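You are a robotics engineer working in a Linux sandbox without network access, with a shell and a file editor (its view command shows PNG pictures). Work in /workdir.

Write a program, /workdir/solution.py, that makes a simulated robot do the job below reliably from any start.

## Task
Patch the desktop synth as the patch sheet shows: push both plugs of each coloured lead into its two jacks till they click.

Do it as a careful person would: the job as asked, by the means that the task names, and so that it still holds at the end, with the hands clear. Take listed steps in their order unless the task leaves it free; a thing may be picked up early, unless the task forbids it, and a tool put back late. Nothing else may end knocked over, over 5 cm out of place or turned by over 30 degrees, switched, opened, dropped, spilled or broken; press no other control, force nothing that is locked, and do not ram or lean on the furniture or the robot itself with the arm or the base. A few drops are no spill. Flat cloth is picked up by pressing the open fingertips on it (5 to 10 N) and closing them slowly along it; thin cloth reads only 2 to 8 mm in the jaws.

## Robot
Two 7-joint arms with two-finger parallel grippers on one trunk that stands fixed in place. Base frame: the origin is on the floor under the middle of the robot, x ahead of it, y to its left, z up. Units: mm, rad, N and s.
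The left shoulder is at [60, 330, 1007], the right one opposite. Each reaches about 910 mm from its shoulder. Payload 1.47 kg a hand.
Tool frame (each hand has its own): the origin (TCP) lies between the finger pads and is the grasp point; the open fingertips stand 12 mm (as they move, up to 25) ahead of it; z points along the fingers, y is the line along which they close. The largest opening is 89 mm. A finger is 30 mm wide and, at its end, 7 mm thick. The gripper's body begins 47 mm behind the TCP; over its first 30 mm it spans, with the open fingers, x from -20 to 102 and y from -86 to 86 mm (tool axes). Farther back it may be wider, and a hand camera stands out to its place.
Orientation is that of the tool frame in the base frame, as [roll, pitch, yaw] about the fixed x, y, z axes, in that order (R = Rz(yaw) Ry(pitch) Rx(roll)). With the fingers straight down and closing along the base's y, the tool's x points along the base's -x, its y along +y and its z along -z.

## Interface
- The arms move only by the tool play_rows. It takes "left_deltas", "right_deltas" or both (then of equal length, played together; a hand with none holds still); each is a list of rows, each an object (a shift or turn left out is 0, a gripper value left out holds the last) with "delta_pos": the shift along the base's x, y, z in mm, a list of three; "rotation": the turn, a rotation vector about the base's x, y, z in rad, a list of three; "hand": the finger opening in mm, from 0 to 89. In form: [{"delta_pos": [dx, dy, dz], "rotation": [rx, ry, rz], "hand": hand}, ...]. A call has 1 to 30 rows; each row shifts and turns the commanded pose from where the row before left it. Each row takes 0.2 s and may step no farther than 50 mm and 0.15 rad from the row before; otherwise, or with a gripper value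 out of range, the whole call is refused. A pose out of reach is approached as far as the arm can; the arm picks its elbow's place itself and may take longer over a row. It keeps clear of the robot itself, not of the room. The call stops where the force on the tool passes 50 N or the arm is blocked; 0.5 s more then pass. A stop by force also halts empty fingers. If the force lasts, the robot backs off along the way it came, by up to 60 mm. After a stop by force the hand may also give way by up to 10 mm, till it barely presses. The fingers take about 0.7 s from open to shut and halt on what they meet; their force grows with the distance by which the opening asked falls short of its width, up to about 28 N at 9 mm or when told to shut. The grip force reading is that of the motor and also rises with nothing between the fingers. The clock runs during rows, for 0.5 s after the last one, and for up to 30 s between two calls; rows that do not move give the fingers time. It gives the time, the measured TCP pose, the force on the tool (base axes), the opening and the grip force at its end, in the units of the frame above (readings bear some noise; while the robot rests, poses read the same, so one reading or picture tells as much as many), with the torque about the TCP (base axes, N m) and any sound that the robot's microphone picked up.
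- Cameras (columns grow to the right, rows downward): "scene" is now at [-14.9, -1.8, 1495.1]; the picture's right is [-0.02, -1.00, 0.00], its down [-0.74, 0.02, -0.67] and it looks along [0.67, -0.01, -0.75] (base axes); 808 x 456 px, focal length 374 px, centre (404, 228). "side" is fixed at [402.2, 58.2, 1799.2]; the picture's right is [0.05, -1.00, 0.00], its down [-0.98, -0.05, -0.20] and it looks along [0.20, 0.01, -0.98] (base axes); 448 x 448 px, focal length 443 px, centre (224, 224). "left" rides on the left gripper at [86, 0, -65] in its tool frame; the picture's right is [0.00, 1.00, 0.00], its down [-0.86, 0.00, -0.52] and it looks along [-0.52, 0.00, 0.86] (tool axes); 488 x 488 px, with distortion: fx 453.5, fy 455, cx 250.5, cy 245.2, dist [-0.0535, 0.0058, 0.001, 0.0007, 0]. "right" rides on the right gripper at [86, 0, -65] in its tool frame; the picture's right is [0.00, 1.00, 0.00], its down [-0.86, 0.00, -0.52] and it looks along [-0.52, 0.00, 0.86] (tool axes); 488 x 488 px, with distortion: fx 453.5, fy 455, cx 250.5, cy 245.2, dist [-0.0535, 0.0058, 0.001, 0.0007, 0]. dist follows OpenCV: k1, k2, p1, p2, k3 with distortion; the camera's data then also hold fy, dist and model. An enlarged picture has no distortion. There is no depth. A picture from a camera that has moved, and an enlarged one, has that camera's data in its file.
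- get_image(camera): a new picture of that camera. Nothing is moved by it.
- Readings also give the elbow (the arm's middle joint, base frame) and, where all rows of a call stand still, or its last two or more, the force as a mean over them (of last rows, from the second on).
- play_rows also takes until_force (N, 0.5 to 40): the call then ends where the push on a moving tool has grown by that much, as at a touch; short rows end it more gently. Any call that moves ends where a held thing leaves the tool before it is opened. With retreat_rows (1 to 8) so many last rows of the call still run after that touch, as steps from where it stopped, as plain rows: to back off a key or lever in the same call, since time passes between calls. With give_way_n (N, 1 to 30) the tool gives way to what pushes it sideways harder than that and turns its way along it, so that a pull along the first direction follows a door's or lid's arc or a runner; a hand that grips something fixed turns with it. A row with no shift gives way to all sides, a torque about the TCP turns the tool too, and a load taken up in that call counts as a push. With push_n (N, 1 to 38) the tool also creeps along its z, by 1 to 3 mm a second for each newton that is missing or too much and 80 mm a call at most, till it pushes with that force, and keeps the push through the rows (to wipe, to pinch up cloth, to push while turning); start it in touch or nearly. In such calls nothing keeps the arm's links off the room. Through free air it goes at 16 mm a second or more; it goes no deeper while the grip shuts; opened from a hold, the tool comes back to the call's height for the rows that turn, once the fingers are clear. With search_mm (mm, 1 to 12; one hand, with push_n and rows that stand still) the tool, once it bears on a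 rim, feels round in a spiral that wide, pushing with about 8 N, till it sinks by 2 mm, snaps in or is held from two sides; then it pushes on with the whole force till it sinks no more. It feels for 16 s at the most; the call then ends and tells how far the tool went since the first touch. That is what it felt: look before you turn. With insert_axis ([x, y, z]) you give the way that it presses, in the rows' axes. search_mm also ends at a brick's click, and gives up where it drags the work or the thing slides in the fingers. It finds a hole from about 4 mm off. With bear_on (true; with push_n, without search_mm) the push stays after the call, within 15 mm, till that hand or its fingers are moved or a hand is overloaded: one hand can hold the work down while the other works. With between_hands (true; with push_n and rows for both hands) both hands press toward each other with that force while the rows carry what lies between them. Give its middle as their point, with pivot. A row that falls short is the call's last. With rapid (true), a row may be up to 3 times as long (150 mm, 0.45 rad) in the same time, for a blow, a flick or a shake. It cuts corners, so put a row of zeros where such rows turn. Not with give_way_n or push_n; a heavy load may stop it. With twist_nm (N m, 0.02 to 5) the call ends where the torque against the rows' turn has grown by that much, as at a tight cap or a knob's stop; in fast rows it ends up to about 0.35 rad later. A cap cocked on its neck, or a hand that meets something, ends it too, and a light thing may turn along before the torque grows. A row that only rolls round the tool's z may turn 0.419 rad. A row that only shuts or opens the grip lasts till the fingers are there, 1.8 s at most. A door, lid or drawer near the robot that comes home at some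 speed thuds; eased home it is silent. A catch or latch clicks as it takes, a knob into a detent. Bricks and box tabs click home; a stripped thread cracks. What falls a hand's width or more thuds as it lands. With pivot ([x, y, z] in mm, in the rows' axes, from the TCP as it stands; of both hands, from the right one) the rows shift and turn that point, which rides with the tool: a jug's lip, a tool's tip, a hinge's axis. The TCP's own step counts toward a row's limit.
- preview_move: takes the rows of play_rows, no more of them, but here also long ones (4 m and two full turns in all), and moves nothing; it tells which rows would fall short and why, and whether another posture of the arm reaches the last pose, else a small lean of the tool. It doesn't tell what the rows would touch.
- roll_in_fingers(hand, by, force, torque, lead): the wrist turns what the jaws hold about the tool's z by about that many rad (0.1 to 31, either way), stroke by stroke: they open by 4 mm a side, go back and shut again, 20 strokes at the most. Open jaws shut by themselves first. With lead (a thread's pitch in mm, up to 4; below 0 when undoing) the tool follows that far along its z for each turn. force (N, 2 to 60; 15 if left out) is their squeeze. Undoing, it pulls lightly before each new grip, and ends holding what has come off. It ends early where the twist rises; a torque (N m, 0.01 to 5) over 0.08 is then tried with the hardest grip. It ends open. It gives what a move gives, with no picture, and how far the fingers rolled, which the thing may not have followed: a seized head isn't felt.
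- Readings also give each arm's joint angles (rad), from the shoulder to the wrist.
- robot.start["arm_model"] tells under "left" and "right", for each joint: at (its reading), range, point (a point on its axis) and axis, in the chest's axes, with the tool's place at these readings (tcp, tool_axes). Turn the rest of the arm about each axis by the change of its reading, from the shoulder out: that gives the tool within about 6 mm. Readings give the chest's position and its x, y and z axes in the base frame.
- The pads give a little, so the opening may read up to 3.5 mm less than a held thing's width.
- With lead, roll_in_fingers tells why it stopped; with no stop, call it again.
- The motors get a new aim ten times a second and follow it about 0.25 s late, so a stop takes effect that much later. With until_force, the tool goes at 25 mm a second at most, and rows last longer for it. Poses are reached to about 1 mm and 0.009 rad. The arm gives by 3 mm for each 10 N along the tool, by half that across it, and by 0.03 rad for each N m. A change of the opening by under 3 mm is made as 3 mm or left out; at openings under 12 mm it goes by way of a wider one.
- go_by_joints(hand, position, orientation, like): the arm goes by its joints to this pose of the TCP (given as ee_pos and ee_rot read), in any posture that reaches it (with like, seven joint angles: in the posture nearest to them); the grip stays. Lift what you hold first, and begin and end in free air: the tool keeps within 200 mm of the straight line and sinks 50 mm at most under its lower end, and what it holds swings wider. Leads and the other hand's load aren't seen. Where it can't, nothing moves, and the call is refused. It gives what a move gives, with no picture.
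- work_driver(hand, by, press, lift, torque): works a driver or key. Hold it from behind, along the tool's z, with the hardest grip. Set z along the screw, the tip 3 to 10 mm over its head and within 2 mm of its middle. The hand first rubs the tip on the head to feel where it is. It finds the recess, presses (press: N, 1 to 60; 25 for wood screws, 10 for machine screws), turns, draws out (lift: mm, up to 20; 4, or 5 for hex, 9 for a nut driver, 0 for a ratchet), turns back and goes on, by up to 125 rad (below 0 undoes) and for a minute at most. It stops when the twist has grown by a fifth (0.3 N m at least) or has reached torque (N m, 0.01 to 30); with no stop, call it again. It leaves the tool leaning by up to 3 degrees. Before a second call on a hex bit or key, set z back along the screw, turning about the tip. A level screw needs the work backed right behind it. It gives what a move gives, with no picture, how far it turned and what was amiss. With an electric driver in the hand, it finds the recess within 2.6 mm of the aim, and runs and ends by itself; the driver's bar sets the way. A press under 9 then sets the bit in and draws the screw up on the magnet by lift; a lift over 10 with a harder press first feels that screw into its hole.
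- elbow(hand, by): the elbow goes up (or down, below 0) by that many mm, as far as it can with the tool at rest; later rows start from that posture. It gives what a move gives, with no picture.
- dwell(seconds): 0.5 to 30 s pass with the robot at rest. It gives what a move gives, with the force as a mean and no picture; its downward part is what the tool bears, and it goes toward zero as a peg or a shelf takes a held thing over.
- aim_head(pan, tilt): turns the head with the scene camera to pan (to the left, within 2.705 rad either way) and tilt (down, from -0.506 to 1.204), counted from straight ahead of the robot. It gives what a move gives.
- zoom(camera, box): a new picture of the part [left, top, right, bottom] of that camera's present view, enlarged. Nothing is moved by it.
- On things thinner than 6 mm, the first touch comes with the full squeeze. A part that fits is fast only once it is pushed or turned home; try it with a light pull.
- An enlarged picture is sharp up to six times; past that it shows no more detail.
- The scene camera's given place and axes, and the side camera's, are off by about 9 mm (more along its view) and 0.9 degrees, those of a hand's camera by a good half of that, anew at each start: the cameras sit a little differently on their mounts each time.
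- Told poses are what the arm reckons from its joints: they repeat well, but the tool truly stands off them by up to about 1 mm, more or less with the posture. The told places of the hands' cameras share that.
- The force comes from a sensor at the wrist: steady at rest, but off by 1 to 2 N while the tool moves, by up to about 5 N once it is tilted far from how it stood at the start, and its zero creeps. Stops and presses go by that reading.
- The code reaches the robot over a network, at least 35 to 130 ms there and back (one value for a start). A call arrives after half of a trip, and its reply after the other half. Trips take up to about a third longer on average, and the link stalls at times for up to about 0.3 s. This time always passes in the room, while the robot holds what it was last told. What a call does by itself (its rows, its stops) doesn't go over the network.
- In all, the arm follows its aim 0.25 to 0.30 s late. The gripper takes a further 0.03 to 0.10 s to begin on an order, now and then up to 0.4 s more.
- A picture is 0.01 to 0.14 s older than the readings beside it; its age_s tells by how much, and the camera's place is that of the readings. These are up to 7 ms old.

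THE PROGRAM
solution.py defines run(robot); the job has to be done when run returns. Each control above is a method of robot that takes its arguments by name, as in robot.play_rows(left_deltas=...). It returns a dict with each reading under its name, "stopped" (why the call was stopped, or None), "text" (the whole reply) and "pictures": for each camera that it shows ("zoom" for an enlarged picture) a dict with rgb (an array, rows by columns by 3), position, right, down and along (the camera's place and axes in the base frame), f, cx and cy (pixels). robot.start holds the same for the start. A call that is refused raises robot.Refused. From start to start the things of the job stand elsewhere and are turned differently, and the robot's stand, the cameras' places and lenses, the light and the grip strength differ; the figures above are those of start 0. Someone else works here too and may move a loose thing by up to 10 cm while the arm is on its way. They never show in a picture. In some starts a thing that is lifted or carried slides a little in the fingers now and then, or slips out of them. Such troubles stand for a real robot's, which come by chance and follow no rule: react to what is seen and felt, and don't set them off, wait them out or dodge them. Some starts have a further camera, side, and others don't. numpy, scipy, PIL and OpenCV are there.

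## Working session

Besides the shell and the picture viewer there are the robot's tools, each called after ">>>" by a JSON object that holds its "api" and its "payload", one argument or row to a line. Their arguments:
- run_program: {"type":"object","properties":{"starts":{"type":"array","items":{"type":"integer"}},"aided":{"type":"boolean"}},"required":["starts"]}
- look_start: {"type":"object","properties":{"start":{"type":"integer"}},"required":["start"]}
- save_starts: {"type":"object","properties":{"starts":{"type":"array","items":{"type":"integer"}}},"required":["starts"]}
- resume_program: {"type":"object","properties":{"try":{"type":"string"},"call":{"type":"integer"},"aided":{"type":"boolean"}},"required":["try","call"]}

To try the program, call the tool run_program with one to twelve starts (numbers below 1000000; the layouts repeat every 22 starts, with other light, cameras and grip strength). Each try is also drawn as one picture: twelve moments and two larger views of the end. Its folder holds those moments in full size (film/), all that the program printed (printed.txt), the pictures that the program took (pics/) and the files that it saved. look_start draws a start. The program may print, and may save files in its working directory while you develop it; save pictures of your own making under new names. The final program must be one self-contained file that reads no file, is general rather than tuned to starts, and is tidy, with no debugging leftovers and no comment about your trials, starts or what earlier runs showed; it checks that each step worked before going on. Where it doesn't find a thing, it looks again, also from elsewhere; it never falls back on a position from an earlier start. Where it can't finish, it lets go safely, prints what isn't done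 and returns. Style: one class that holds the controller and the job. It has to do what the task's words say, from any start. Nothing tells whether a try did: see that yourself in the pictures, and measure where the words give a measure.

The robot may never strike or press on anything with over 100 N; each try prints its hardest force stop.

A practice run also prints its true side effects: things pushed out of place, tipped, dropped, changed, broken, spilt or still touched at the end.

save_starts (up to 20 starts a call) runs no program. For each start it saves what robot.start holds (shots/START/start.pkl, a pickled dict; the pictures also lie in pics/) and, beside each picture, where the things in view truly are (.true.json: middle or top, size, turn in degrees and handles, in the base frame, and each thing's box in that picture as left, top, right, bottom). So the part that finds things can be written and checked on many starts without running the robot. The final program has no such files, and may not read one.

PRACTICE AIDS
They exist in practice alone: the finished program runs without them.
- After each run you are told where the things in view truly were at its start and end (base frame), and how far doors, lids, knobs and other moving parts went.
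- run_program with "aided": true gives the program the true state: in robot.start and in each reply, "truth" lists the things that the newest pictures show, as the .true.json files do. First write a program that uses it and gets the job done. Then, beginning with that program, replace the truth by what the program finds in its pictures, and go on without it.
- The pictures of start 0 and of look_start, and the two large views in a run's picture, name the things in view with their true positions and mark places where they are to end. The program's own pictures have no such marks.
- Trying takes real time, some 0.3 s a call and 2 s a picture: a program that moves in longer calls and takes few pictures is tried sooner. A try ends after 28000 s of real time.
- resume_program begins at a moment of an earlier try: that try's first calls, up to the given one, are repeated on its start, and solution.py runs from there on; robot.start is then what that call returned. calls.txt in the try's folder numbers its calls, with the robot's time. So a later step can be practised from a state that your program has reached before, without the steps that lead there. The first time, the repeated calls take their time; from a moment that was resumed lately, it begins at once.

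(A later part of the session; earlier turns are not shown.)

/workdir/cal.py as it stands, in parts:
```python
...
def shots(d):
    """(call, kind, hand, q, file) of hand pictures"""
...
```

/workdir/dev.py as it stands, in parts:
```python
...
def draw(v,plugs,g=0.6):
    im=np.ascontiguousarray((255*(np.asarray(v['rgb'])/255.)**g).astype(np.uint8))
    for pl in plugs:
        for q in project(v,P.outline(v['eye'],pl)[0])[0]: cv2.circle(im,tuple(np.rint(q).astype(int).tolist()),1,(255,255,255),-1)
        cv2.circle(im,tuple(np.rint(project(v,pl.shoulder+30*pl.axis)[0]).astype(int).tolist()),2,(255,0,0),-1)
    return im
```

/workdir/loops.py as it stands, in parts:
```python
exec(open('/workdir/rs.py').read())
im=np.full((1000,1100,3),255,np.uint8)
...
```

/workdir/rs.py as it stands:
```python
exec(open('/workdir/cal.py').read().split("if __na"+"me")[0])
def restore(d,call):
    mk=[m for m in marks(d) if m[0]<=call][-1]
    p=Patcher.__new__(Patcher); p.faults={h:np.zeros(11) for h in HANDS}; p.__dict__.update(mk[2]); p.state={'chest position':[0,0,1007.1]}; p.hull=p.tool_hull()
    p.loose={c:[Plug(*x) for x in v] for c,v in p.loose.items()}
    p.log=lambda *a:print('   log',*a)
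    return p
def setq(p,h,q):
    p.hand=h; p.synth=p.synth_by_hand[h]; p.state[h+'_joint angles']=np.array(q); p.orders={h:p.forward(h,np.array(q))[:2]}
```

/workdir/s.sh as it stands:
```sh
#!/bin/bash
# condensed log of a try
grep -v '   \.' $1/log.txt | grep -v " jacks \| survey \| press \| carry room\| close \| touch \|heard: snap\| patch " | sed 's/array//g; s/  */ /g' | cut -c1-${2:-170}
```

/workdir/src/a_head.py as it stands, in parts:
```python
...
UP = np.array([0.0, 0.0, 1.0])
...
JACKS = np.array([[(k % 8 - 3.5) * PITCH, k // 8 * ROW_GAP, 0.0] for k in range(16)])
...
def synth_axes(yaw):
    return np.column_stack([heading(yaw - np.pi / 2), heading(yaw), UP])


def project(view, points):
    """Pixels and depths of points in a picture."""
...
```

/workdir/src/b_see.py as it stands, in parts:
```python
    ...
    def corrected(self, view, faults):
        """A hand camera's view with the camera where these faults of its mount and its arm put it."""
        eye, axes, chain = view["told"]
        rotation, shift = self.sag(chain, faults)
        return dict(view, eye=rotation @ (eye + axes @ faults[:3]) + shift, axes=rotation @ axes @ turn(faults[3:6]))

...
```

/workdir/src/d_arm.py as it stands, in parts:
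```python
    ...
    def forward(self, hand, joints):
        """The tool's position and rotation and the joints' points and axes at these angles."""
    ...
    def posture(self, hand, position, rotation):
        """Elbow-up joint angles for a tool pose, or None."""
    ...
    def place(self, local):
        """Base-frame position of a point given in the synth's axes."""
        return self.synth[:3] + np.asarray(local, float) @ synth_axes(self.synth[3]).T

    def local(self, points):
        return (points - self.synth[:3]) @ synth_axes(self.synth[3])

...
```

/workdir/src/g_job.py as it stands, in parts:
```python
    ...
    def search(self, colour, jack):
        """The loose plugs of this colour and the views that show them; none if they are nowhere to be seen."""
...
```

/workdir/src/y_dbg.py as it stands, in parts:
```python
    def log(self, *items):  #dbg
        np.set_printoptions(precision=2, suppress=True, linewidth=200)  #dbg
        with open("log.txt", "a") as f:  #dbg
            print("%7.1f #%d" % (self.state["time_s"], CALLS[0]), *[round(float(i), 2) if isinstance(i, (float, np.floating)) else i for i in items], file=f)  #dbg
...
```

View /workdir/v/a.png

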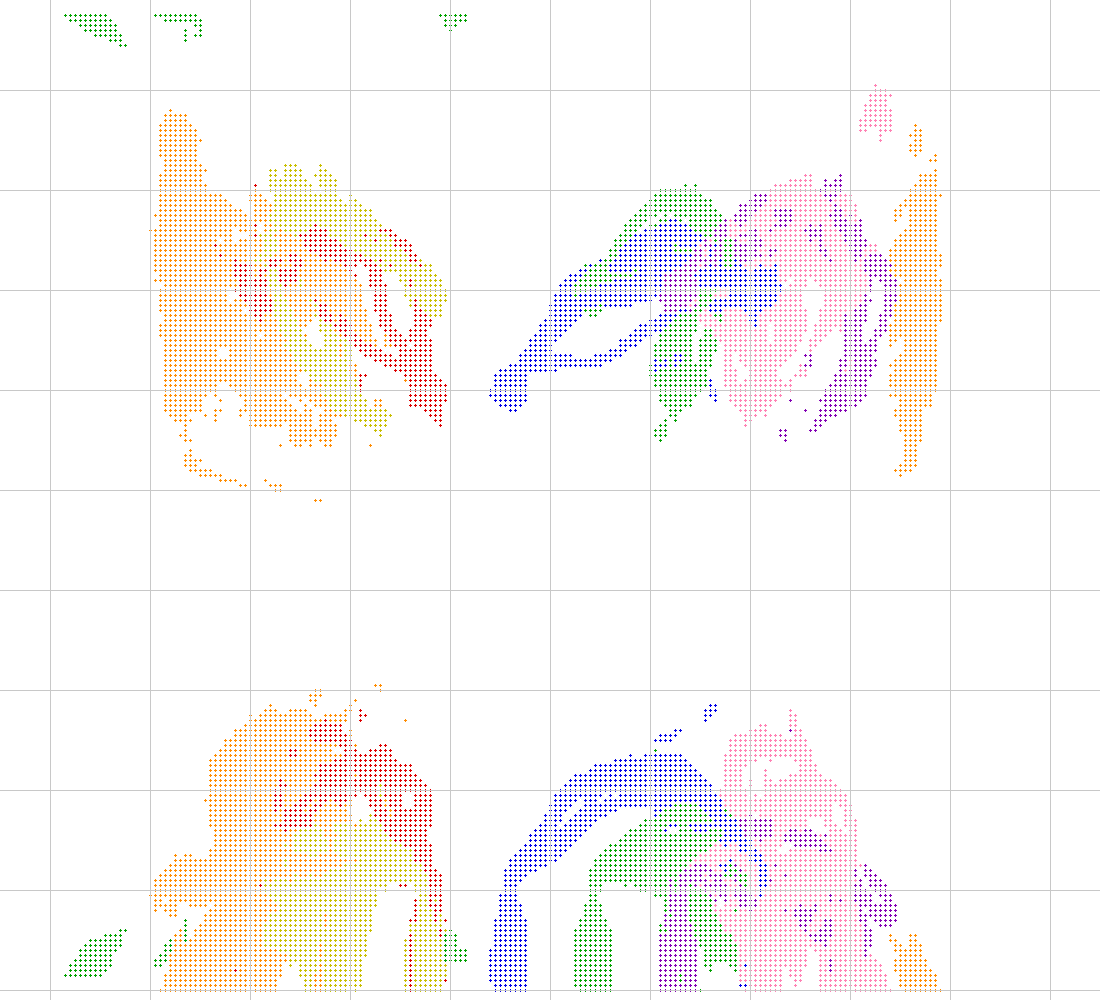

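```bash
cd /workdir; cat > t.py <<'E'
exec(open('/workdir/rs.py').read())
d='runs/024_start17'; p=restore(d,931); fs=[]
for n,kind,h,q,f in shots(d):
    if 933<n<967:
        p.synth=p.synth_by_hand[h]
        v=lv(f); v['told']=v['eye'],v['axes'],p.forward(h,q)[2:]; v=p.corrected(v,p.faults[h])
        im=draw(v,[])
        c=p.place([(u,w,0) for u,w in((-196,-37),(196,-37),(196,135),(-196,135),(-196,-37))])
        for a,b in zip(c,c[1:]):
            for x in project(v,np.linspace(a,b,60))[0]: cv2.circle(im,tuple(np.rint(x).astype(int).tolist()),1,(0,255,255),-1)
        cv2.putText(im,str(n),(5,20),0,0.7,(255,255,0),2); fs.append(im)
while len(fs)%3: fs.append(fs[0]*0)
Image.fromarray(np.vstack([np.hstack(fs[i:i+3]) for i in range(0,len(fs),3)])).save('v/a.png')
E
python3 t.py
```

```text
(no output)
```

View /workdir/v/a.png

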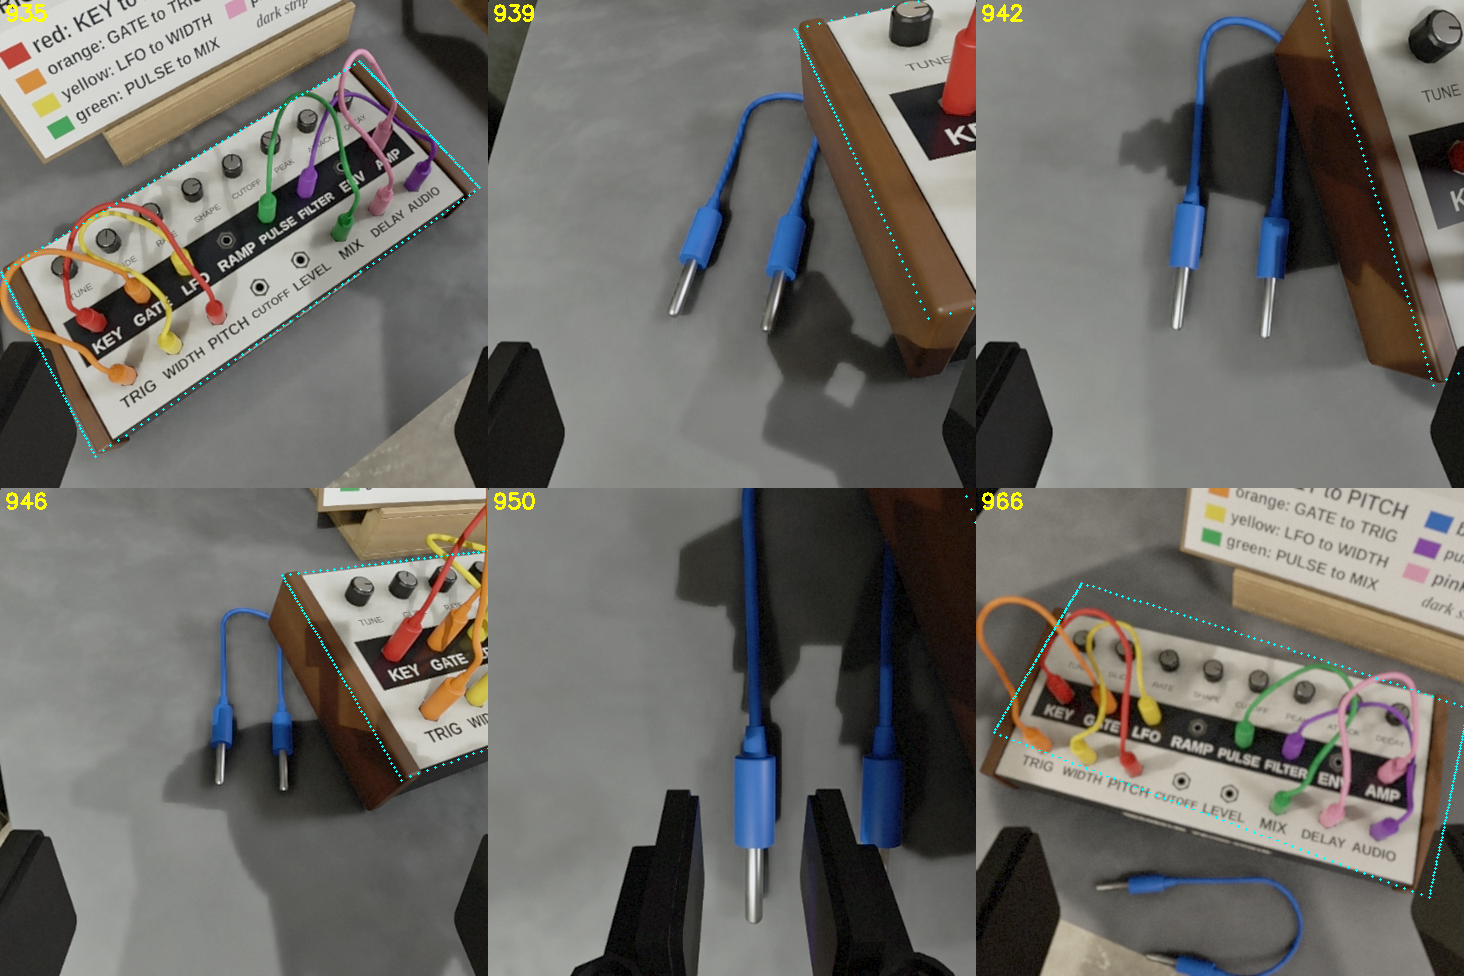

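```bash
cd /workdir; ./s.sh runs/024_start17 210 | awk '{n=substr($2,2)+0} n>=966 && n<=1093' | grep -v " found "; cat > pm.py <<'E'
"""pm.py DIR FIRST LAST : hand pictures in a range of calls, with the synth's outline"""
exec(open('/workdir/rs.py').read())
d=sys.argv[1]; a,b=int(sys.argv[2]),int(sys.argv[3]); fs=[]; C=int(os.environ.get('COLS',3)); S=float(os.environ.get('SC',0.9))
for n,kind,h,q,f in shots(d):
    if a<=n<=b:
        im=draw(lv(f),[],float(os.environ.get('G',0.7)))
        cv2.putText(im,f'{n} {h[0]}',(5,20),0,0.7,(255,255,0),2); fs.append(cv2.resize(im,None,fx=S,fy=S))
while len(fs)%C: fs.append(fs[0]*0)
Image.fromarray(np.vstack([np.hstack(fs[i:i+C]) for i in range(0,len(fs),C)])).save('v/a.png')
E
COLS=4 SC=0.75 python3 pm.py runs/024_start17 1035 1078
```

```text
 1502.1 #966 follow 0.33 0.8 [3, 4, 11] [-16.45 0.83 0. 15.56]
 1515.7 #975 confirmed blue 0.98 [-47.18 -92.01 -51.12] [-0.44 0.9 -0. ] 1
 1515.7 #975 confirmed blue 0.97 [ 12.93 -141.84 -49.31] [-0.15 0.99 -0. ] 2
 1515.7 #975 plan right direct 3.41 [ 12.93 -141.84 -49.31] [-0. 0. 1.] [-14.36 0. 33.33] 57.0 24.0 True
 1529.1 #983 grip 13.9 [-14.56 -0. 34.04] -56.98 13.5
 1529.1 #983 staging 1.96 70 [ 0.41 0.11 -0.91] [-0.56 -0.75 -0.35]
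 1538.7 #987 hover [3] [ 0.06 -0.06 0. ]
 1541.9 #989 gauge -1.09
 1566.5 #1002 peck 0.0 0.0 29.75 [0. 0.4 1.3] 0.0
 1569.8 #1005 peck -1.5 0.0 29.86 [0.1 0.3 0.7] 0.0
 1573.0 #1008 peck -0.5 -1.5 29.9 [0. 0.2 0.8] 0.0
 1576.1 #1011 peck 3.0 0.0 29.58 [0.1 0.5 0.8] 1.5
 1579.5 #1014 peck 1.0 2.0 29.96 [0.2 0.3 1.3] 0.0
 1583.8 #1017 peck -5.5 0.0 20.35 [0.7 0.6 0.9] -4.0
 1590.4 #1025 standing grasp 52.64 29.5
 1593.8 #1028 top grip 7.6
 1605.4 #1038 ==== blue 14
 1605.4 #1038 detour 34.71 2
 1613.5 #1043 follow 0.81 0.81 [4, 11] [ 0.32 -0.05 0. -0.14]
 1625.7 #1052 confirmed blue 0.97 [ 57.31 -47.67 -50.78] [ 0.39 -0.92 0. ] 1
 1625.7 #1052 plan right shift 7.22 [ 57.31 -47.67 -50.78] [-0.11 -0.05 0.99] [-69.62 0. 37.36] 78.0 16.0 False
 1637.3 #1060 grip 0.0 [-69.5 0. 37.42] -78.31 0.0
 1639.7 #1064 ==== blue 14
 1646.0 #1069 follow 0.81 0.81 [4, 11] [ 0.15 0.05 0. -0.16]
 1659.1 #1078 confirmed blue 0.98 [ 56.92 -48.57 -51.59] [ 0.26 -0.97 -0. ] 1
 1659.1 #1078 SETBACK blue 14 the plug lies where the fingers cannot take it
 1659.1 #1080 ==== blue 14
 1665.0 #1083 follow 0.81 0.81 [4] [0.12 0.16 0. 0. ]
 1678.1 #1092 confirmed blue 1.0 [ 57.15 -48.64 -51.64] [ 0.26 -0.97 -0. ] 1
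 1678.1 #1092 SETBACK blue 14 the plug lies where the fingers cannot take it
```

View /workdir/v/a.png

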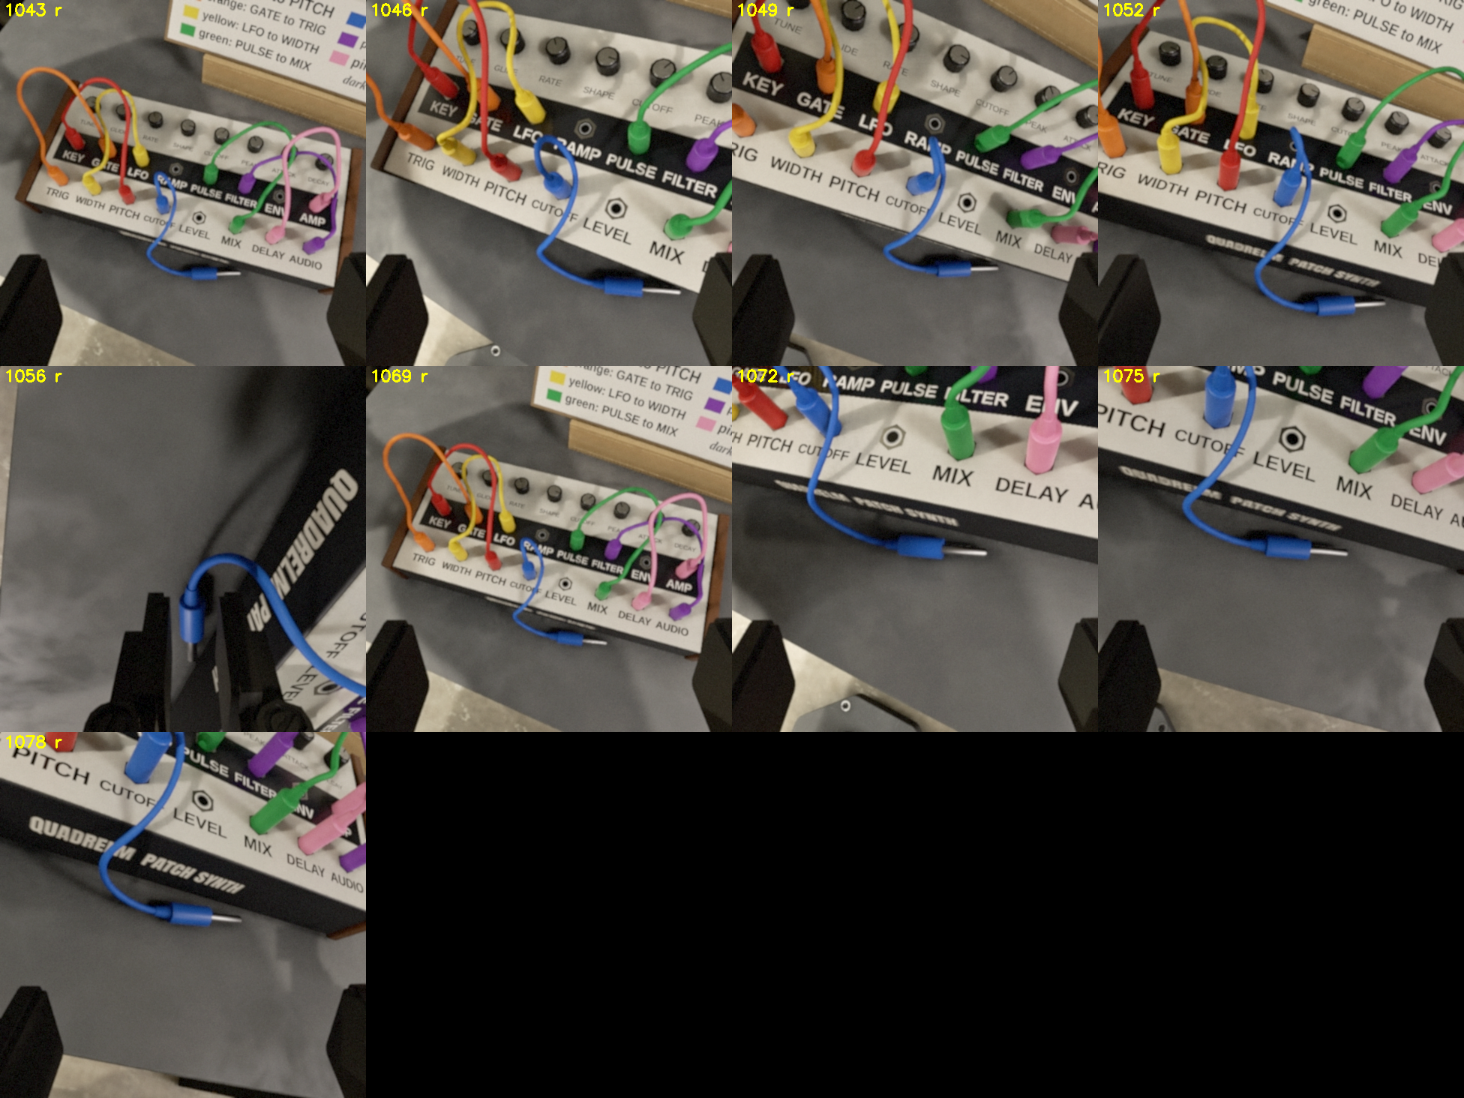

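```bash
cd /workdir; awk '{n=substr($2,2)+0} n>=790 && n<=850' runs/024_start15/log.txt | grep -v " press \| found " | sed 's/array//g; s/  */ /g' | cut -c1-200; COLS=4 SC=0.75 python3 pm.py runs/024_start15 785 845
```

```text
 1222.7 #790 follow 0.81 0.81 [3, 4, 6, 11, 15] [ 0.06 -0.19 0. 0.18]
 1225.5 #791 . l 0 joints off [-0.27 -1.03 -0.38] F [0.2, 0.3, -0.1] q [ 1.23 0.58 -0.82 2.19 0.18 -0.36 0.14] []
 1227.8 #792 . l 5 {} off [ 0.7 0.33 -0.19] F [0.5, 0.5, 0.0] q [ 1.16 0.76 -0.74 2.23 0.14 -0.55 0.29] []
 1231.1 #795 . l 0 joints off [ 0.25 -0.52 0.69] F [1.4, 0.3, 0.2] q [ 0.16 0.61 0.1 1.63 0.41 0.51 -0.34] []
 1234.3 #798 . l 0 joints off [ 0.42 0.46 -0.21] F [0.5, 0.4, -0.3] q [ 0.27 0.52 0.07 2.19 0.02 -0.42 -0.04] []
 1235.4 #800 confirmed blue 0.98 [-258.25 48.83 -51.37] [-1. 0.1 -0. ] 1
 1235.4 #800 confirmed blue 0.98 [-301.94 54.6 -51.41] [-0.99 0.1 0. ] 2
 1235.4 #800 plan left shift 0.0 [-301.94 54.6 -51.41] [ 0. -0. 1.] [-19. 0. 18.3] 90.0 24.0 False
 1235.4 #800 detour 30.77 2
 1240.7 #801 . l 0 joints off [0.01 0.1 0.06] F [0.4, 0.1, -0.2] q [0.31 0.28 0.01 1.55 0.02 0.88 0.08] []
 1242.2 #802 . l 0 joints off [ 0.08 -0.1 0.58] F [0.5, -0.2, -0.5] q [ 0.32 0.75 -0.02 0.9 0.01 1.5 0.21] []
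 1244.2 #803 . l 7 {} off [ 0.43 -0.19 0.64] F [0.5, 0.2, 0.0] q [ 0.32 1.13 -0.01 0.78 0.01 1.24 0.21] []
 1245.2 #805 close 0.97 0.95 [-0.02 -0.05 0.15] [-0. -0. -0.]
 1246.8 #806 . l 3 {} off [-0.04 -0.02 -0.02] F [0.4, -0.1, -0.4] q [ 0.32 1.16 -0.01 0.8 0.01 1.18 0.21] []
 1249.0 #807 . l 7 {'until_force': 3} off [ 0.58 -0.12 2.48] F [0.5, -0.1, -0.1] q [ 0.32 1.19 -0.01 0.79 0.01 1.16 0.21] stopped in row 7 (left hand): the force on the tool changed by as much as was 
 1249.8 #808 . l 1 {} off [-0.1 0.1 -0.3] F [0.4, -0.1, -0.5] q [ 0.32 1.19 -0.01 0.79 0.01 1.16 0.21] []
 1249.8 #808 touch 0.38 [ 0.4 -0.1 -0.5]
 1250.8 #809 grip 14.0 [-19.52 -0. 18.84] -89.84 25.5
 1250.8 #809 lay at [ -34.59 -131.34 -51. ] [-0.45 0.89 0. ]
 1250.8 #809 carry room 11.56 39
 1258.0 #810 . l 52 {} off [ 6.12 50.31 204.72] F [0.6, -0.1, 0.0] q [ 0.68 0.84 0.16 0.8 -0.12 1.51 0.15] []
 1259.5 #811 NOTE l 52 {} off [-31.88 -5.39 203.12] F [0.5, 0.1, -1.0] q [ 0.8 1.04 0.18 0.44 -0.16 1.67 -0.01] ['left hand out of reach, approached as far as the arm can: row 4 (row 4: the arm is str
 1259.5 #811 SETBACK blue 3 the lead caught on something
 1259.5 #813 lay at [ -34.59 -131.34 -51. ] [-0.45 0.89 0. ]
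 1259.5 #813 carry room 13.0 19
 1262.3 #814 NOTE l 24 {} off [-53.22 -16.54 219.67] F [0.5, -0.3, -0.7] q [ 0.84 1.01 0.17 0.44 -0.14 1.69 -0.08] ['left hand out of reach, approached as far as the arm can: row 6 (row 6: the arm is 
 1262.3 #814 SETBACK in recover the lead caught on something
 1262.3 #814 lay at [ -34.59 -131.34 -51. ] [-0.45 0.89 0. ]
 1262.3 #814 carry room 13.0 19
 1265.4 #815 NOTE l 24 {} off [-63.83 -21.04 229.36] F [0.5, 0.0, -0.6] q [ 0.87 1.04 0.14 0.35 -0.12 1.75 -0.11] ['left hand out of reach, approached as far as the arm can: row 6 (row 6: the arm is s
 1265.4 #815 SETBACK in recover the lead caught on something
 1267.1 #817 NOTE l 5 {} off [ -1.44 1.95 -60. ] F [0.4, 0.1, -0.2] q [ 0.87 1.03 0.14 0.36 -0.12 1.75 -0.11] ['left hand out of reach, approached as far as the arm can: row 1 (row 1: the arm is stret
 1267.1 #817 ==== blue 3
 1269.9 #818 . l 0 joints off [-0.32 0.55 0.36] F [0.4, 0.1, -0.3] q [-0.44 -0.36 -0.01 2.03 -0. 1.48 0.01] []
 1272.5 #819 . r 0 joints off [-0.16 0.3 -0.49] F [0.5, -0.4, 0.2] q [ 0.2 -0.29 0.02 2.53 0.02 0.02 -0.02] []
 1274.1 #820 . r 3 {} off [-0.16 0.19 -0.48] F [0.7, -0.3, 0.2] q [ 0.2 -0.29 0.02 2.53 0.02 0.02 -0.02] []
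 1275.2 #822 follow 0.82 0.82 [3, 4, 6, 11, 14, 15] [ 0.19 -0.12 0. 0.02]
 1278.5 #823 . r 0 joints off [ 0.34 0.92 -0.34] F [0.6, -0.5, 0.4] q [-0.17 -0.08 0.38 2.6 2.05 0.3 -1.97] []
 1284.6 #826 . r 0 joints off [-0.11 0.31 -0.47] F [0.8, -0.2, 0.2] q [ 0.32 -0.05 -0.02 2.56 -1.66 0.23 1.55] []
 1287.5 #829 . r 0 joints off [0.26 0.3 0.07] F [0.6, -0.2, 0.1] q [ 0.97 0.05 -0.28 2.62 -1.83 0.78 2. ] []
 1288.6 #831 confirmed blue 1.0 [ 23.34 -177.32 -50.33] [-1. 0.04 -0. ] 1
 1288.6 #831 confirmed blue 0.99 [ 43.28 -182.64 -50.78] [-0.95 0.31 0. ] 2
 1288.6 #831 plan right direct 5.66 [ 23.34 -177.32 -50.33] [0. 0.12 0.99] [-18.88 -0. 25.98] 79.0 19.0 False
 1292.9 #832 . r 0 joints off [ 0.32 0.36 -0.64] F [0.1, -0.4, 0.4] q [ 0.3 0.33 -0.02 1.95 -0.06 1.08 0.36] []
 1294.1 #833 . r 3 {} off [ 0.25 0.63 -0.34] F [0.0, -0.7, 0.4] q [ 0.3 0.4 -0.02 1.98 -0.06 0.98 0.36] []
 1295.2 #835 close 1.0 0.99 [ 0.01 -0.13 -0.19] [-0. -0. -0.]
 1296.6 #836 . r 3 {} off [-0.12 0.08 0.11] F [0.0, -0.6, 0.8] q [ 0.29 0.46 -0.03 2. -0.06 0.91 0.35] []
 1298.8 #837 . r 7 {'until_force': 3} off [0.52 0.71 2. ] F [0.1, -0.7, 0.9] q [ 0.29 0.49 -0.03 2. -0.06 0.88 0.35] stopped in row 7 (right hand): the force on the tool changed by as much as was aske
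 1299.6 #838 . r 1 {} off [-0.01 -0.15 -0.39] F [0.3, -0.5, 0.4] q [ 0.29 0.48 -0.03 2. -0.06 0.88 0.35] []
 1299.6 #838 touch -0.11 [ 0.3 -0.5 0.4]
 1300.6 #839 grip 14.0 [-19.3 0. 25.92] -79.06 25.0
 1300.6 #839 staging 1.37 70 [ 0.42 0.06 -0.91] [-0.65 -0.68 -0.35]
 1300.6 #839 carry room 79.03 17
 1305.8 #840 . r 23 {} off [ 0.2 -0.49 -0.95] F [0.3, -0.5, 0.1] q [ 0.2 -0.07 -0.06 2.43 -0.01 0.34 0.96] []
 1305.8 #840 carry room 22.25 19
 1310.5 #841 . r 19 {} off [ 0.58 -0.49 -0.61] F [0.9, -0.4, 0.0] q [-0.17 0.95 0.61 2.21 0.14 -1.36 -0.5 ] []
 1311.6 #843 hover [3] [-0.29 -0.14 0. ]
 1312.7 #844 . r 2 {} off [-0.05 -0.07 -0.76] F [0.5, -0.4, -0.3] q [-0.19 0.98 0.58 2.21 0.1 -1.36 -0.49] []
 1314.7 #845 . r 8 {'until_force': 3.5} off [-0.23 0.14 6.12] F [0.8, -0.5, 0.6] q [-0.18 1.01 0.57 2.19 0.09 -1.38 -0.48] stopped in row 7 (right hand): the force on the tool changed by as much as wa
 1314.7 #845 gauge -1.95
 1315.7 #846 . r 2 {} off [-0.09 -0.1 -0.48] F [0.5, -0.3, -0.3] q [-0.18 0.97 0.58 2.21 0.11 -1.36 -0.48] []
 1316.7 #847 . r 2 {} off [0.08 0.17 0.46] F [0.6, -0.4, -0.3] q [-0.16 0.99 0.59 2.19 0.13 -1.37 -0.49] []
 1318.1 #848 . r 4 {'until_force': 3.5} off [ 0.26 -0.53 -0.13] F [0.6, -0.5, -0.2] q [-0.15 1.02 0.57 2.17 0.11 -1.39 -0.48] []
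 1321.3 #849 . r 13 {'until_force': 4} off [ 0.03 -0.6 -0.43] F [0.7, -0.2, -0.2] q [-0.14 1.01 0.57 2.17 0.11 -1.39 -0.48] []
 1324.3 #850 . r 12 {'until_force': 4} off [ 0.33 0.1 -0.22] F [0.8, -0.3, -0.2] q [-0.15 1.02 0.58 2.17 0.11 -1.39 -0.49] []
```

View /workdir/v/a.png

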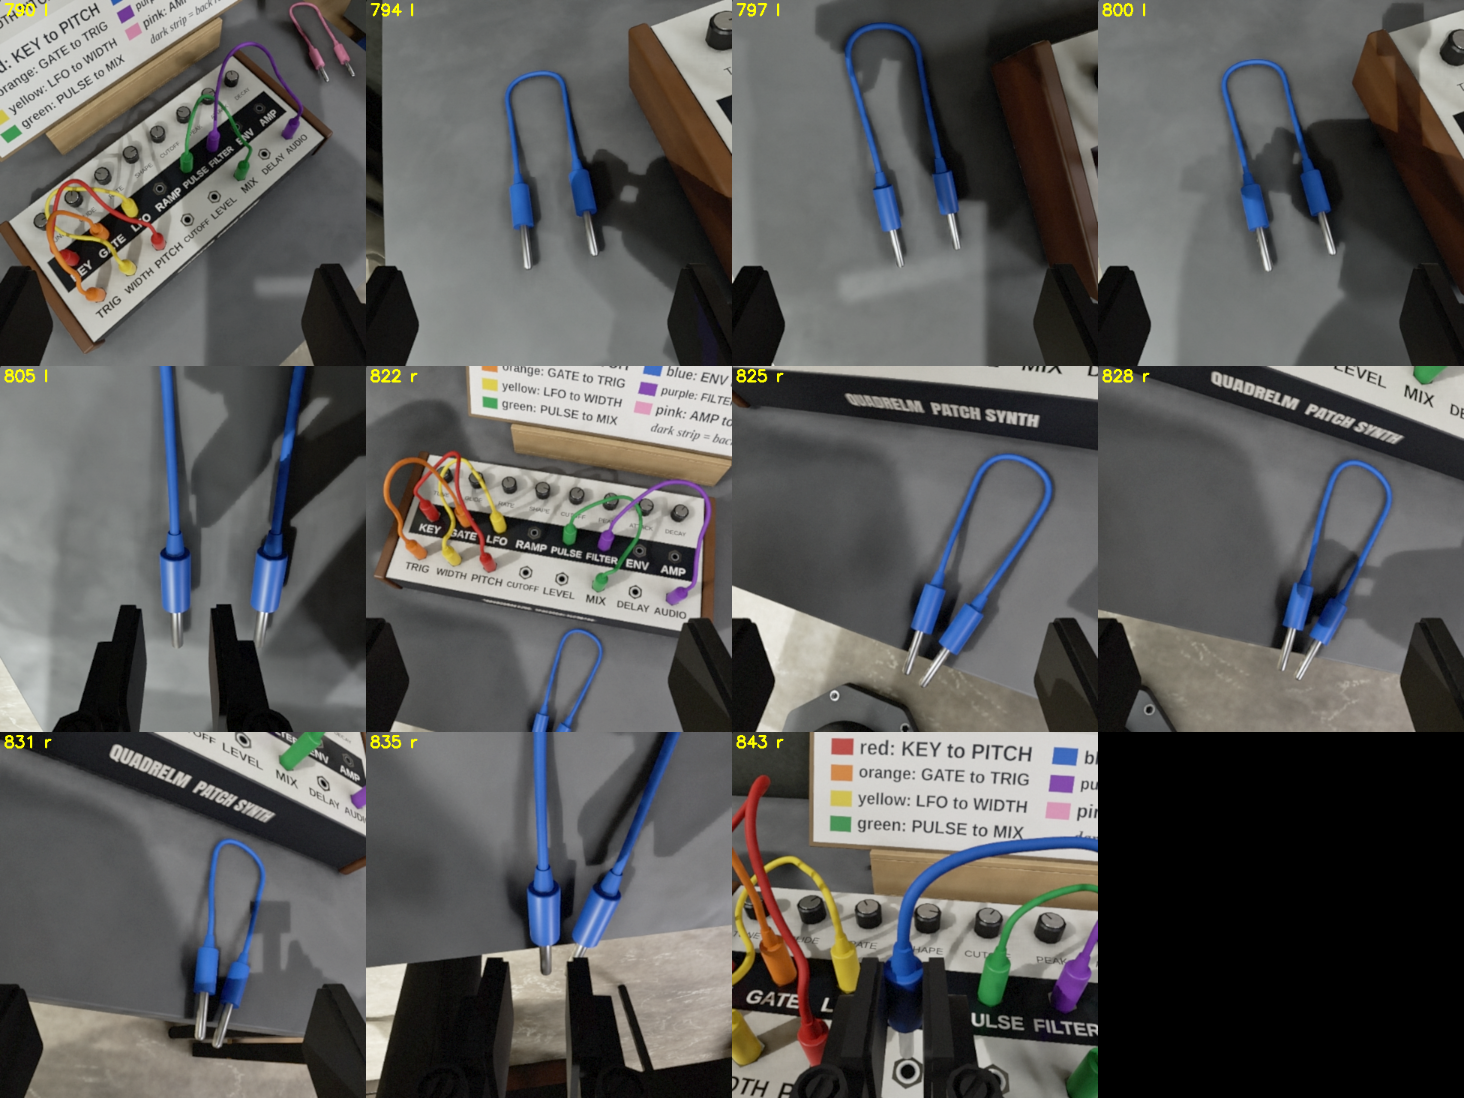

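```bash
cd /workdir; cat > t.py <<'E'
exec(open('/workdir/rs.py').read())
import re
# all exits: the pose before each leave, and how far the line along the fingers is reachable / needed
for d in sorted(glob.glob('runs/024_start*')):
    lines=open(d+'/log.txt').read().split('\n'); prev=None; out=[]
    for l in lines:
        m=re.search(r'#(\d+) +(?:\.|NOTE) ([lr]) (\d+) (\{.*?\}|joints) .* q \[(.*?)\]',l)
        if not m: continue
        n=int(m[1]); h={'l':'left','r':'right'}[m[2]]; q=np.array([float(x) for x in m[5].split()])
        if m[4]=="{'until_force': 4}" and prev and n==prev[0]+2 and prev[3]=='{}' and int(m[3])>10 and n<1150:
            p=restore(d,n-1); setq(p,h,prev[2]); pos,rot=p.forward(h,prev[2])[:2]
            loc=p.local(pos+rot[:,2]*25); jack=np.linalg.norm((JACKS-loc)[:,:2],axis=1).argmin()
            if loc[2]<60:
                ok=[int(p.posture(h,pos+UP*15-rot[:,2]*b,rot) is not None) for b in (40,70,100,130,160,200,240)]
                end=p.forward(h,q)[0]
                out.append((n,h[0],int(jack),''.join(map(str,ok)),(rot[:,2]@synth_axes(p.synth[3])).round(2),((end-pos)@rot).round(),prev[2]))
        prev=(n,h,q,m[4])
    print(d,len(out))
    for o in out:
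        if o[3]!='1111111': print('  ',*o)
E
python3 t.py
```

```text
runs/024_start11 14
   131 r 7 1111001 [ 0.08  0.91 -0.41] [ 15.   0. -78.] [ 0.04  0.8   0.53  2.16  0.66 -1.13 -0.48]
   199 r 13 1111110 [-0.14  0.84 -0.53] [ 11.  -1. -79.] [ 1.16  1.03 -1.07  2.01 -0.49 -0.63  1.25]
   325 l 10 1110000 [ 0.19  0.82 -0.54] [  14.   -0. -110.] [ 1.25  1.1  -1.12  1.89 -0.59 -0.54  1.45]
   448 r 12 1111100 [-0.17  0.83 -0.53] [  12.    3. -106.] [ 1.25  1.16 -1.2   1.91 -0.65 -0.64  1.55]
   583 l 14 1100000 [ 0.26  0.8  -0.54] [ 19.   3. -67.] [ 1.12  1.07 -0.78  1.45 -0.63 -0.16  1.38]
   652 r 2 1111000 [-0.05  0.95 -0.31] [ 19.   2. -73.] [ 1.61  1.36 -1.08  1.96  0.47 -0.39  0.92]
   724 r 8 1110000 [-0.25  0.81 -0.54] [  17.    5. -107.] [ 1.18  1.08 -0.88  1.53 -0.71 -0.25  1.49]
   790 r 6 1111100 [-0.13  0.95 -0.29] [ 16.   1. -75.] [ 0.77  0.85 -0.4   2.24  0.25 -1.09  0.28]
   947 r 15 1111011 [-0.08  0.77 -0.64] [  16.   -2. -111.] [ 0.03  0.56  0.15  1.8  -2.4   0.12  2.37]
   1016 l 0 1111100 [-0.03  0.95 -0.31] [ 14.  -1. -75.] [ 0.54  0.85  0.1   2.07  0.72 -1.13 -0.21]
   1076 l 9 1111100 [ 0.16  0.84 -0.52] [   9.    2. -110.] [ 1.24  1.15 -1.19  1.96 -0.56 -0.64  1.47]
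runs/024_start12 10
   129 r 7 1111100 [-0.02  0.84 -0.54] [ 13.  -1. -80.] [-0.3   0.66  0.62  2.31  0.37 -0.82 -0.52]
   324 r 10 1111100 [-0.16  0.82 -0.54] [  10.    1. -109.] [ 1.22  1.03 -1.04  1.9  -0.57 -0.56  1.32]
   378 r 5 1000011 [ 0.31  0.9  -0.31] [ 18.  -1. -74.] [ 1.66  1.5  -1.18  2.24  0.24 -0.34  1.4 ]
   439 r 12 1110011 [-0.09  0.76 -0.64] [  14.   -4. -112.] [ 0.35  0.61 -0.08  1.69 -2.34  0.04  2.42]
   499 r 6 1111100 [-0.07  0.91 -0.42] [ 14.  -0. -76.] [ 0.88  0.81 -0.7   2.32 -0.06 -0.96  0.56]
   658 l 0 1111100 [ 0.23  0.88 -0.42] [ 11.   1. -75.] [ 0.95  0.75 -0.37  2.22  0.46 -0.84  0.15]
   722 l 9 1000111 [ 0.21  0.75 -0.63] [ 40.  17. -48.] [ 0.75  0.68 -0.43  1.65 -2.01  0.01  2.37]
runs/024_start13 15
   170 r 13 1111100 [-0.18  0.83 -0.53] [  16.    2. -109.] [ 1.31  1.26 -1.2   1.94 -0.53 -0.67  1.54]
   313 l 12 1111110 [ 0.22  0.87 -0.44] [  18.   -5. -106.] [ 1.34  1.23 -1.14  1.92 -0.28 -0.61  1.32]
   446 l 10 1111100 [ 0.15  0.83 -0.53] [   9.    1. -108.] [ 1.24  1.11 -1.18  2.03 -0.55 -0.67  1.41]
   596 l 14 1100000 [ 0.23  0.81 -0.54] [ 26.   8. -93.] [ 1.27  1.19 -1.16  1.56 -1.   -0.4   1.97]
   792 l 0 1111100 [ 0.13  0.94 -0.31] [ 17.  -2. -74.] [-0.5   1.23  1.03  2.24  0.19 -1.36 -0.97]
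   857 l 9 1111110 [ 0.12  0.83 -0.54] [   5.    7. -108.] [ 0.13  0.53  0.17  1.88 -2.56  0.32  2.59]
   950 r 6 1111100 [ 0.01  0.95 -0.31] [ 13.  -1. -75.] [ 0.58  0.87  0.13  2.    0.75 -1.11 -0.27]
   1139 r 15 1110111 [-0.11  0.76 -0.64] [   8.    0. -108.] [ 0.86  0.69 -0.65  2.07 -0.35 -0.4   0.73]
runs/024_start15 14
   127 r 1 1111100 [-0.15  0.83 -0.54] [  6.  -4. -76.] [ 1.3   1.06 -1.18  2.13 -0.53 -0.71  1.33]
   263 r 5 1111100 [-0.05  0.84 -0.54] [ 10.   1. -79.] [-0.28  0.64  0.54  2.31  0.32 -0.8  -0.45]
   385 r 7 1111100 [ 0.02  0.83 -0.55] [ 12.  -2. -79.] [-0.16  0.56  0.15  2.33  0.01 -0.73 -0.09]
   535 r 2 1111110 [ 0.06  0.95 -0.31] [ 14.   2. -74.] [ 0.29  0.97  0.35  2.02  0.6  -1.26 -0.35]
   664 r 8 1110011 [-0.14  0.75 -0.64] [  12.   -0. -110.] [ 1.05  0.97 -1.    1.7  -1.13 -0.44  1.77]
   785 r 9 1110111 [-0.11  0.75 -0.65] [   9.   -9. -111.] [ 0.46  0.67 -0.22  1.62 -2.11 -0.01  2.27]
   881 r 3 1111100 [-0.12  0.94 -0.31] [ 17.  -2. -74.] [-0.15  0.91  0.58  2.2   0.21 -1.2  -0.48]
   1033 r 6 1111100 [-0.03  0.9  -0.43] [ 12.   2. -76.] [ 0.76  0.9  -0.84  2.3  -0.22 -1.03  0.73]
runs/024_start16 13
   130 r 7 1000011 [ 0.3  0.9 -0.3] [ 18.  -2. -76.] [ 0.86  0.52 -0.42  2.15 -2.1   0.79  2.81]
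   191 r 13 1100111 [-0.13  0.76 -0.63] [  7.  -4. -79.] [ 0.41  0.59 -0.14  1.72 -2.26  0.06  2.4 ]
   273 r 5 1111011 [ 0.24  0.95 -0.19] [ 16.   4. -71.] [ 0.75  1.11  0.04  1.73  1.08 -1.26 -0.28]
   342 r 12 1111000 [-0.16  0.83 -0.53] [  15.    0. -108.] [ 1.27  1.15 -1.19  1.95 -0.6  -0.62  1.51]
   475 l 10 1111000 [ 0.18  0.82 -0.54] [   9.   -2. -106.] [ 1.25  1.12 -1.15  1.88 -0.65 -0.57  1.52]
   565 l 3 1110011 [-0.17  0.97 -0.19] [ 18.  -2. -71.] [ 1.85  1.9  -1.32  1.85  0.88  0.11  1.09]
   632 l 14 1100000 [ 0.26  0.81 -0.53] [ 13.   5. -63.] [ 1.18  1.08 -0.81  1.51 -0.43 -0.2   1.2 ]
   772 r 8 1110000 [-0.26  0.8  -0.53] [  12.    4. -107.] [ 1.19  1.09 -0.92  1.53 -0.75 -0.27  1.56]
   964 l 0 1111100 [-0.04  0.94 -0.33] [ 14.  -2. -75.] [ 0.57  0.82  0.08  2.09  0.74 -1.09 -0.21]
   1024 l 9 1100011 [ 0.15  0.77 -0.62] [ 37.   6. -78.] [ 0.55  0.63 -0.24  1.67 -2.28  0.05  2.49]
   1107 r 6 1111100 [ 0.06  0.95 -0.3 ] [ 10.  -2. -73.] [ 1.8   1.77 -1.28  2.02  2.85  0.25 -1.01]
runs/024_start17 14
   128 r 7 1100011 [ 0.34  0.89 -0.31] [ 13.  -1. -74.] [ 1.57  1.43 -1.24  2.39  0.1  -0.44  1.47]
   255 r 1 1111110 [-0.23  0.88 -0.41] [ 13.  -6. -76.] [ 1.54  1.27 -1.21  2.09 -0.23 -0.66  1.37]
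   320 r 10 1110000 [-0.18  0.82 -0.55] [  19.    2. -110.] [ 0.53  0.63 -0.1   1.71 -2.39  0.22  2.57]
   435 r 12 1110011 [-0.12  0.78 -0.62] [  34.   -9. -108.] [ 0.33  0.58 -0.02  1.81 -2.48  0.18  2.59]
   577 r 8 1110000 [-0.22  0.82 -0.53] [  11.   -5. -110.] [ 1.3   1.14 -1.12  1.71 -0.75 -0.43  1.67]
   643 l 0 1111110 [ 0.19  0.89 -0.42] [ 14.   8. -77.] [ 0.69  0.72 -0.1   2.19  0.44 -0.9  -0.04]
   706 l 9 1001111 [ 0.17  0.74 -0.65] [ 39.   8. -80.] [ 1.11  0.88 -0.95  1.77 -1.15 -0.35  1.75]
   765 r 6 1111110 [ 0.09  0.95 -0.3 ] [ 15.   2. -72.] [ 1.79  1.75 -1.26  2.13  2.95  0.33 -1.13]
   1038 r 3 1110011 [-0.2   0.77 -0.6 ] [ 13.   1. -79.] [ 1.38  0.91 -1.16  2.24 -0.61 -0.66  1.25]
runs/024_start18 14
   193 l 12 1111110 [ 0.22  0.87 -0.44] [  10.    3. -106.] [ 1.27  1.25 -1.15  1.8  -0.35 -0.54  1.4 ]
   314 l 10 1100011 [ 0.15  0.76 -0.63] [ 22.   4. -95.] [ 0.54  0.68 -0.3   1.61 -2.17 -0.    2.41]
   573 l 14 1110000 [ 0.25  0.81 -0.53] [  12.    3. -110.] [ 1.11  1.08 -0.87  1.53 -0.62 -0.25  1.4 ]
   663 l 2 1111100 [ 0.    0.95 -0.31] [ 13.  -0. -74.] [ 1.18  1.06 -0.57  2.03  0.81 -0.8   0.27]
   768 l 8 1110111 [ 0.1   0.75 -0.65] [  14.   -2. -109.] [ 0.78  0.7  -0.69  2.05 -0.48 -0.4   0.84]
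   837 r 6 1111100 [ 0.04  0.95 -0.32] [ 18.   3. -73.] [ 0.83  0.91 -0.21  1.97  0.75 -0.94 -0.07]
   910 r 15 1111011 [-0.11  0.77 -0.63] [   9.    4. -108.] [ 0.92  0.88 -0.91  1.85 -0.86 -0.48  1.37]
   1003 l 0 1110001 [-0.05  0.9  -0.43] [ 11.  -5. -76.] [ 1.12  0.87 -0.71  2.23  0.49 -0.69  0.42]
   1061 l 9 1110011 [ 0.13  0.77 -0.63] [  14.   -3. -109.] [ 0.38  0.62 -0.15  1.69 -2.34  0.07  2.5 ]
runs/024_start19 14
   377 r 5 0000011 [ 0.28  0.91 -0.3 ] [ 12.   0. -74.] [ 0.46  1.    0.26  1.72  1.01 -1.18 -0.52]
   437 r 12 1110011 [-0.13  0.76 -0.63] [  11.   -1. -108.] [ 0.52  0.73 -0.31  1.52 -2.24 -0.06  2.46]
   566 r 8 1110000 [-0.21  0.82 -0.53] [  14.   -9. -110.] [ 1.08  1.08 -0.86  1.52 -0.66 -0.27  1.41]
   622 r 6 1111100 [-0.1   0.98 -0.19] [ 19.  -3. -71.] [ 0.34  1.01 -0.03  2.08  0.2  -1.32  0.01]
   973 l 0 1111100 [ 0.17  0.85 -0.51] [ 14.   8. -80.] [ 0.95  0.79 -0.56  2.1   0.15 -0.62  0.38]
   1035 l 9 1110011 [ 0.16  0.76 -0.63] [  14.    3. -112.] [ 0.93  0.89 -0.78  1.69 -0.94 -0.28  1.48]
runs/024_start20 10
   117 r 7 1100011 [ 0.36  0.88 -0.31] [ 10.  -1. -77.] [ 0.69  0.49 -0.35  2.29 -2.24  0.88  2.93]
   236 r 1 1111110 [-0.22  0.88 -0.41] [ 10.   0. -77.] [ 1.44  1.09 -1.02  2.17  0.   -0.7   0.97]
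   298 r 10 1111000 [-0.18  0.82 -0.55] [  18.    4. -109.] [ 0.44  0.58 -0.04  1.78 -2.47  0.25  2.62]
   357 r 5 1000111 [ 0.29  0.91 -0.3 ] [ 15.   2. -74.] [ 1.26  0.66 -0.84  2.16 -2.05  0.6   2.96]
   419 r 12 1100111 [-0.11  0.76 -0.64] [ 23.  -1. -94.] [ 0.26  0.53 -0.03  1.81 -2.39  0.09  2.46]
   478 r 6 1111000 [ 0.11  0.9  -0.42] [ 13.   1. -76.] [ 0.92  0.74 -0.55  2.39  0.47 -0.87  0.3 ]
   691 r 8 1100001 [-0.21  0.81 -0.55] [ 26. -10. -94.] [ 1.33  1.19 -1.24  1.77 -0.85 -0.53  1.82]
runs/024_start26 14
   128 r 7 1111100 [-0.15  0.83 -0.54] [ 13.  -1. -76.] [ 0.92  0.68 -0.57  2.25  0.09 -0.64  0.39]
   194 r 13 1110000 [-0.19  0.81 -0.55] [ 11.   0. -78.] [ 1.18  1.06 -1.06  1.85 -0.61 -0.5   1.41]
   457 l 10 1111110 [ 0.13  0.84 -0.52] [  13.   -1. -108.] [ 1.11  1.03 -1.03  1.94 -0.48 -0.6   1.22]
   521 l 0 1111000 [-0.1   0.9  -0.41] [ 13.   2. -80.] [ 0.59  0.73 -0.12  2.15  0.65 -0.88 -0.11]
   591 l 9 1110011 [ 0.1   0.76 -0.64] [  13.    5. -112.] [ 0.97  0.91 -1.    1.87 -0.94 -0.52  1.5 ]
   792 r 6 1111100 [ 0.01  0.95 -0.31] [ 12.  -2. -77.] [ 1.26  1.1  -0.67  2.05  0.78 -0.74  0.36]
   956 l 3 1111100 [-0.01  0.95 -0.3 ] [ 17.  -1. -75.] [ 1.49  1.28 -1.03  2.07  0.43 -0.54  0.89]
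```

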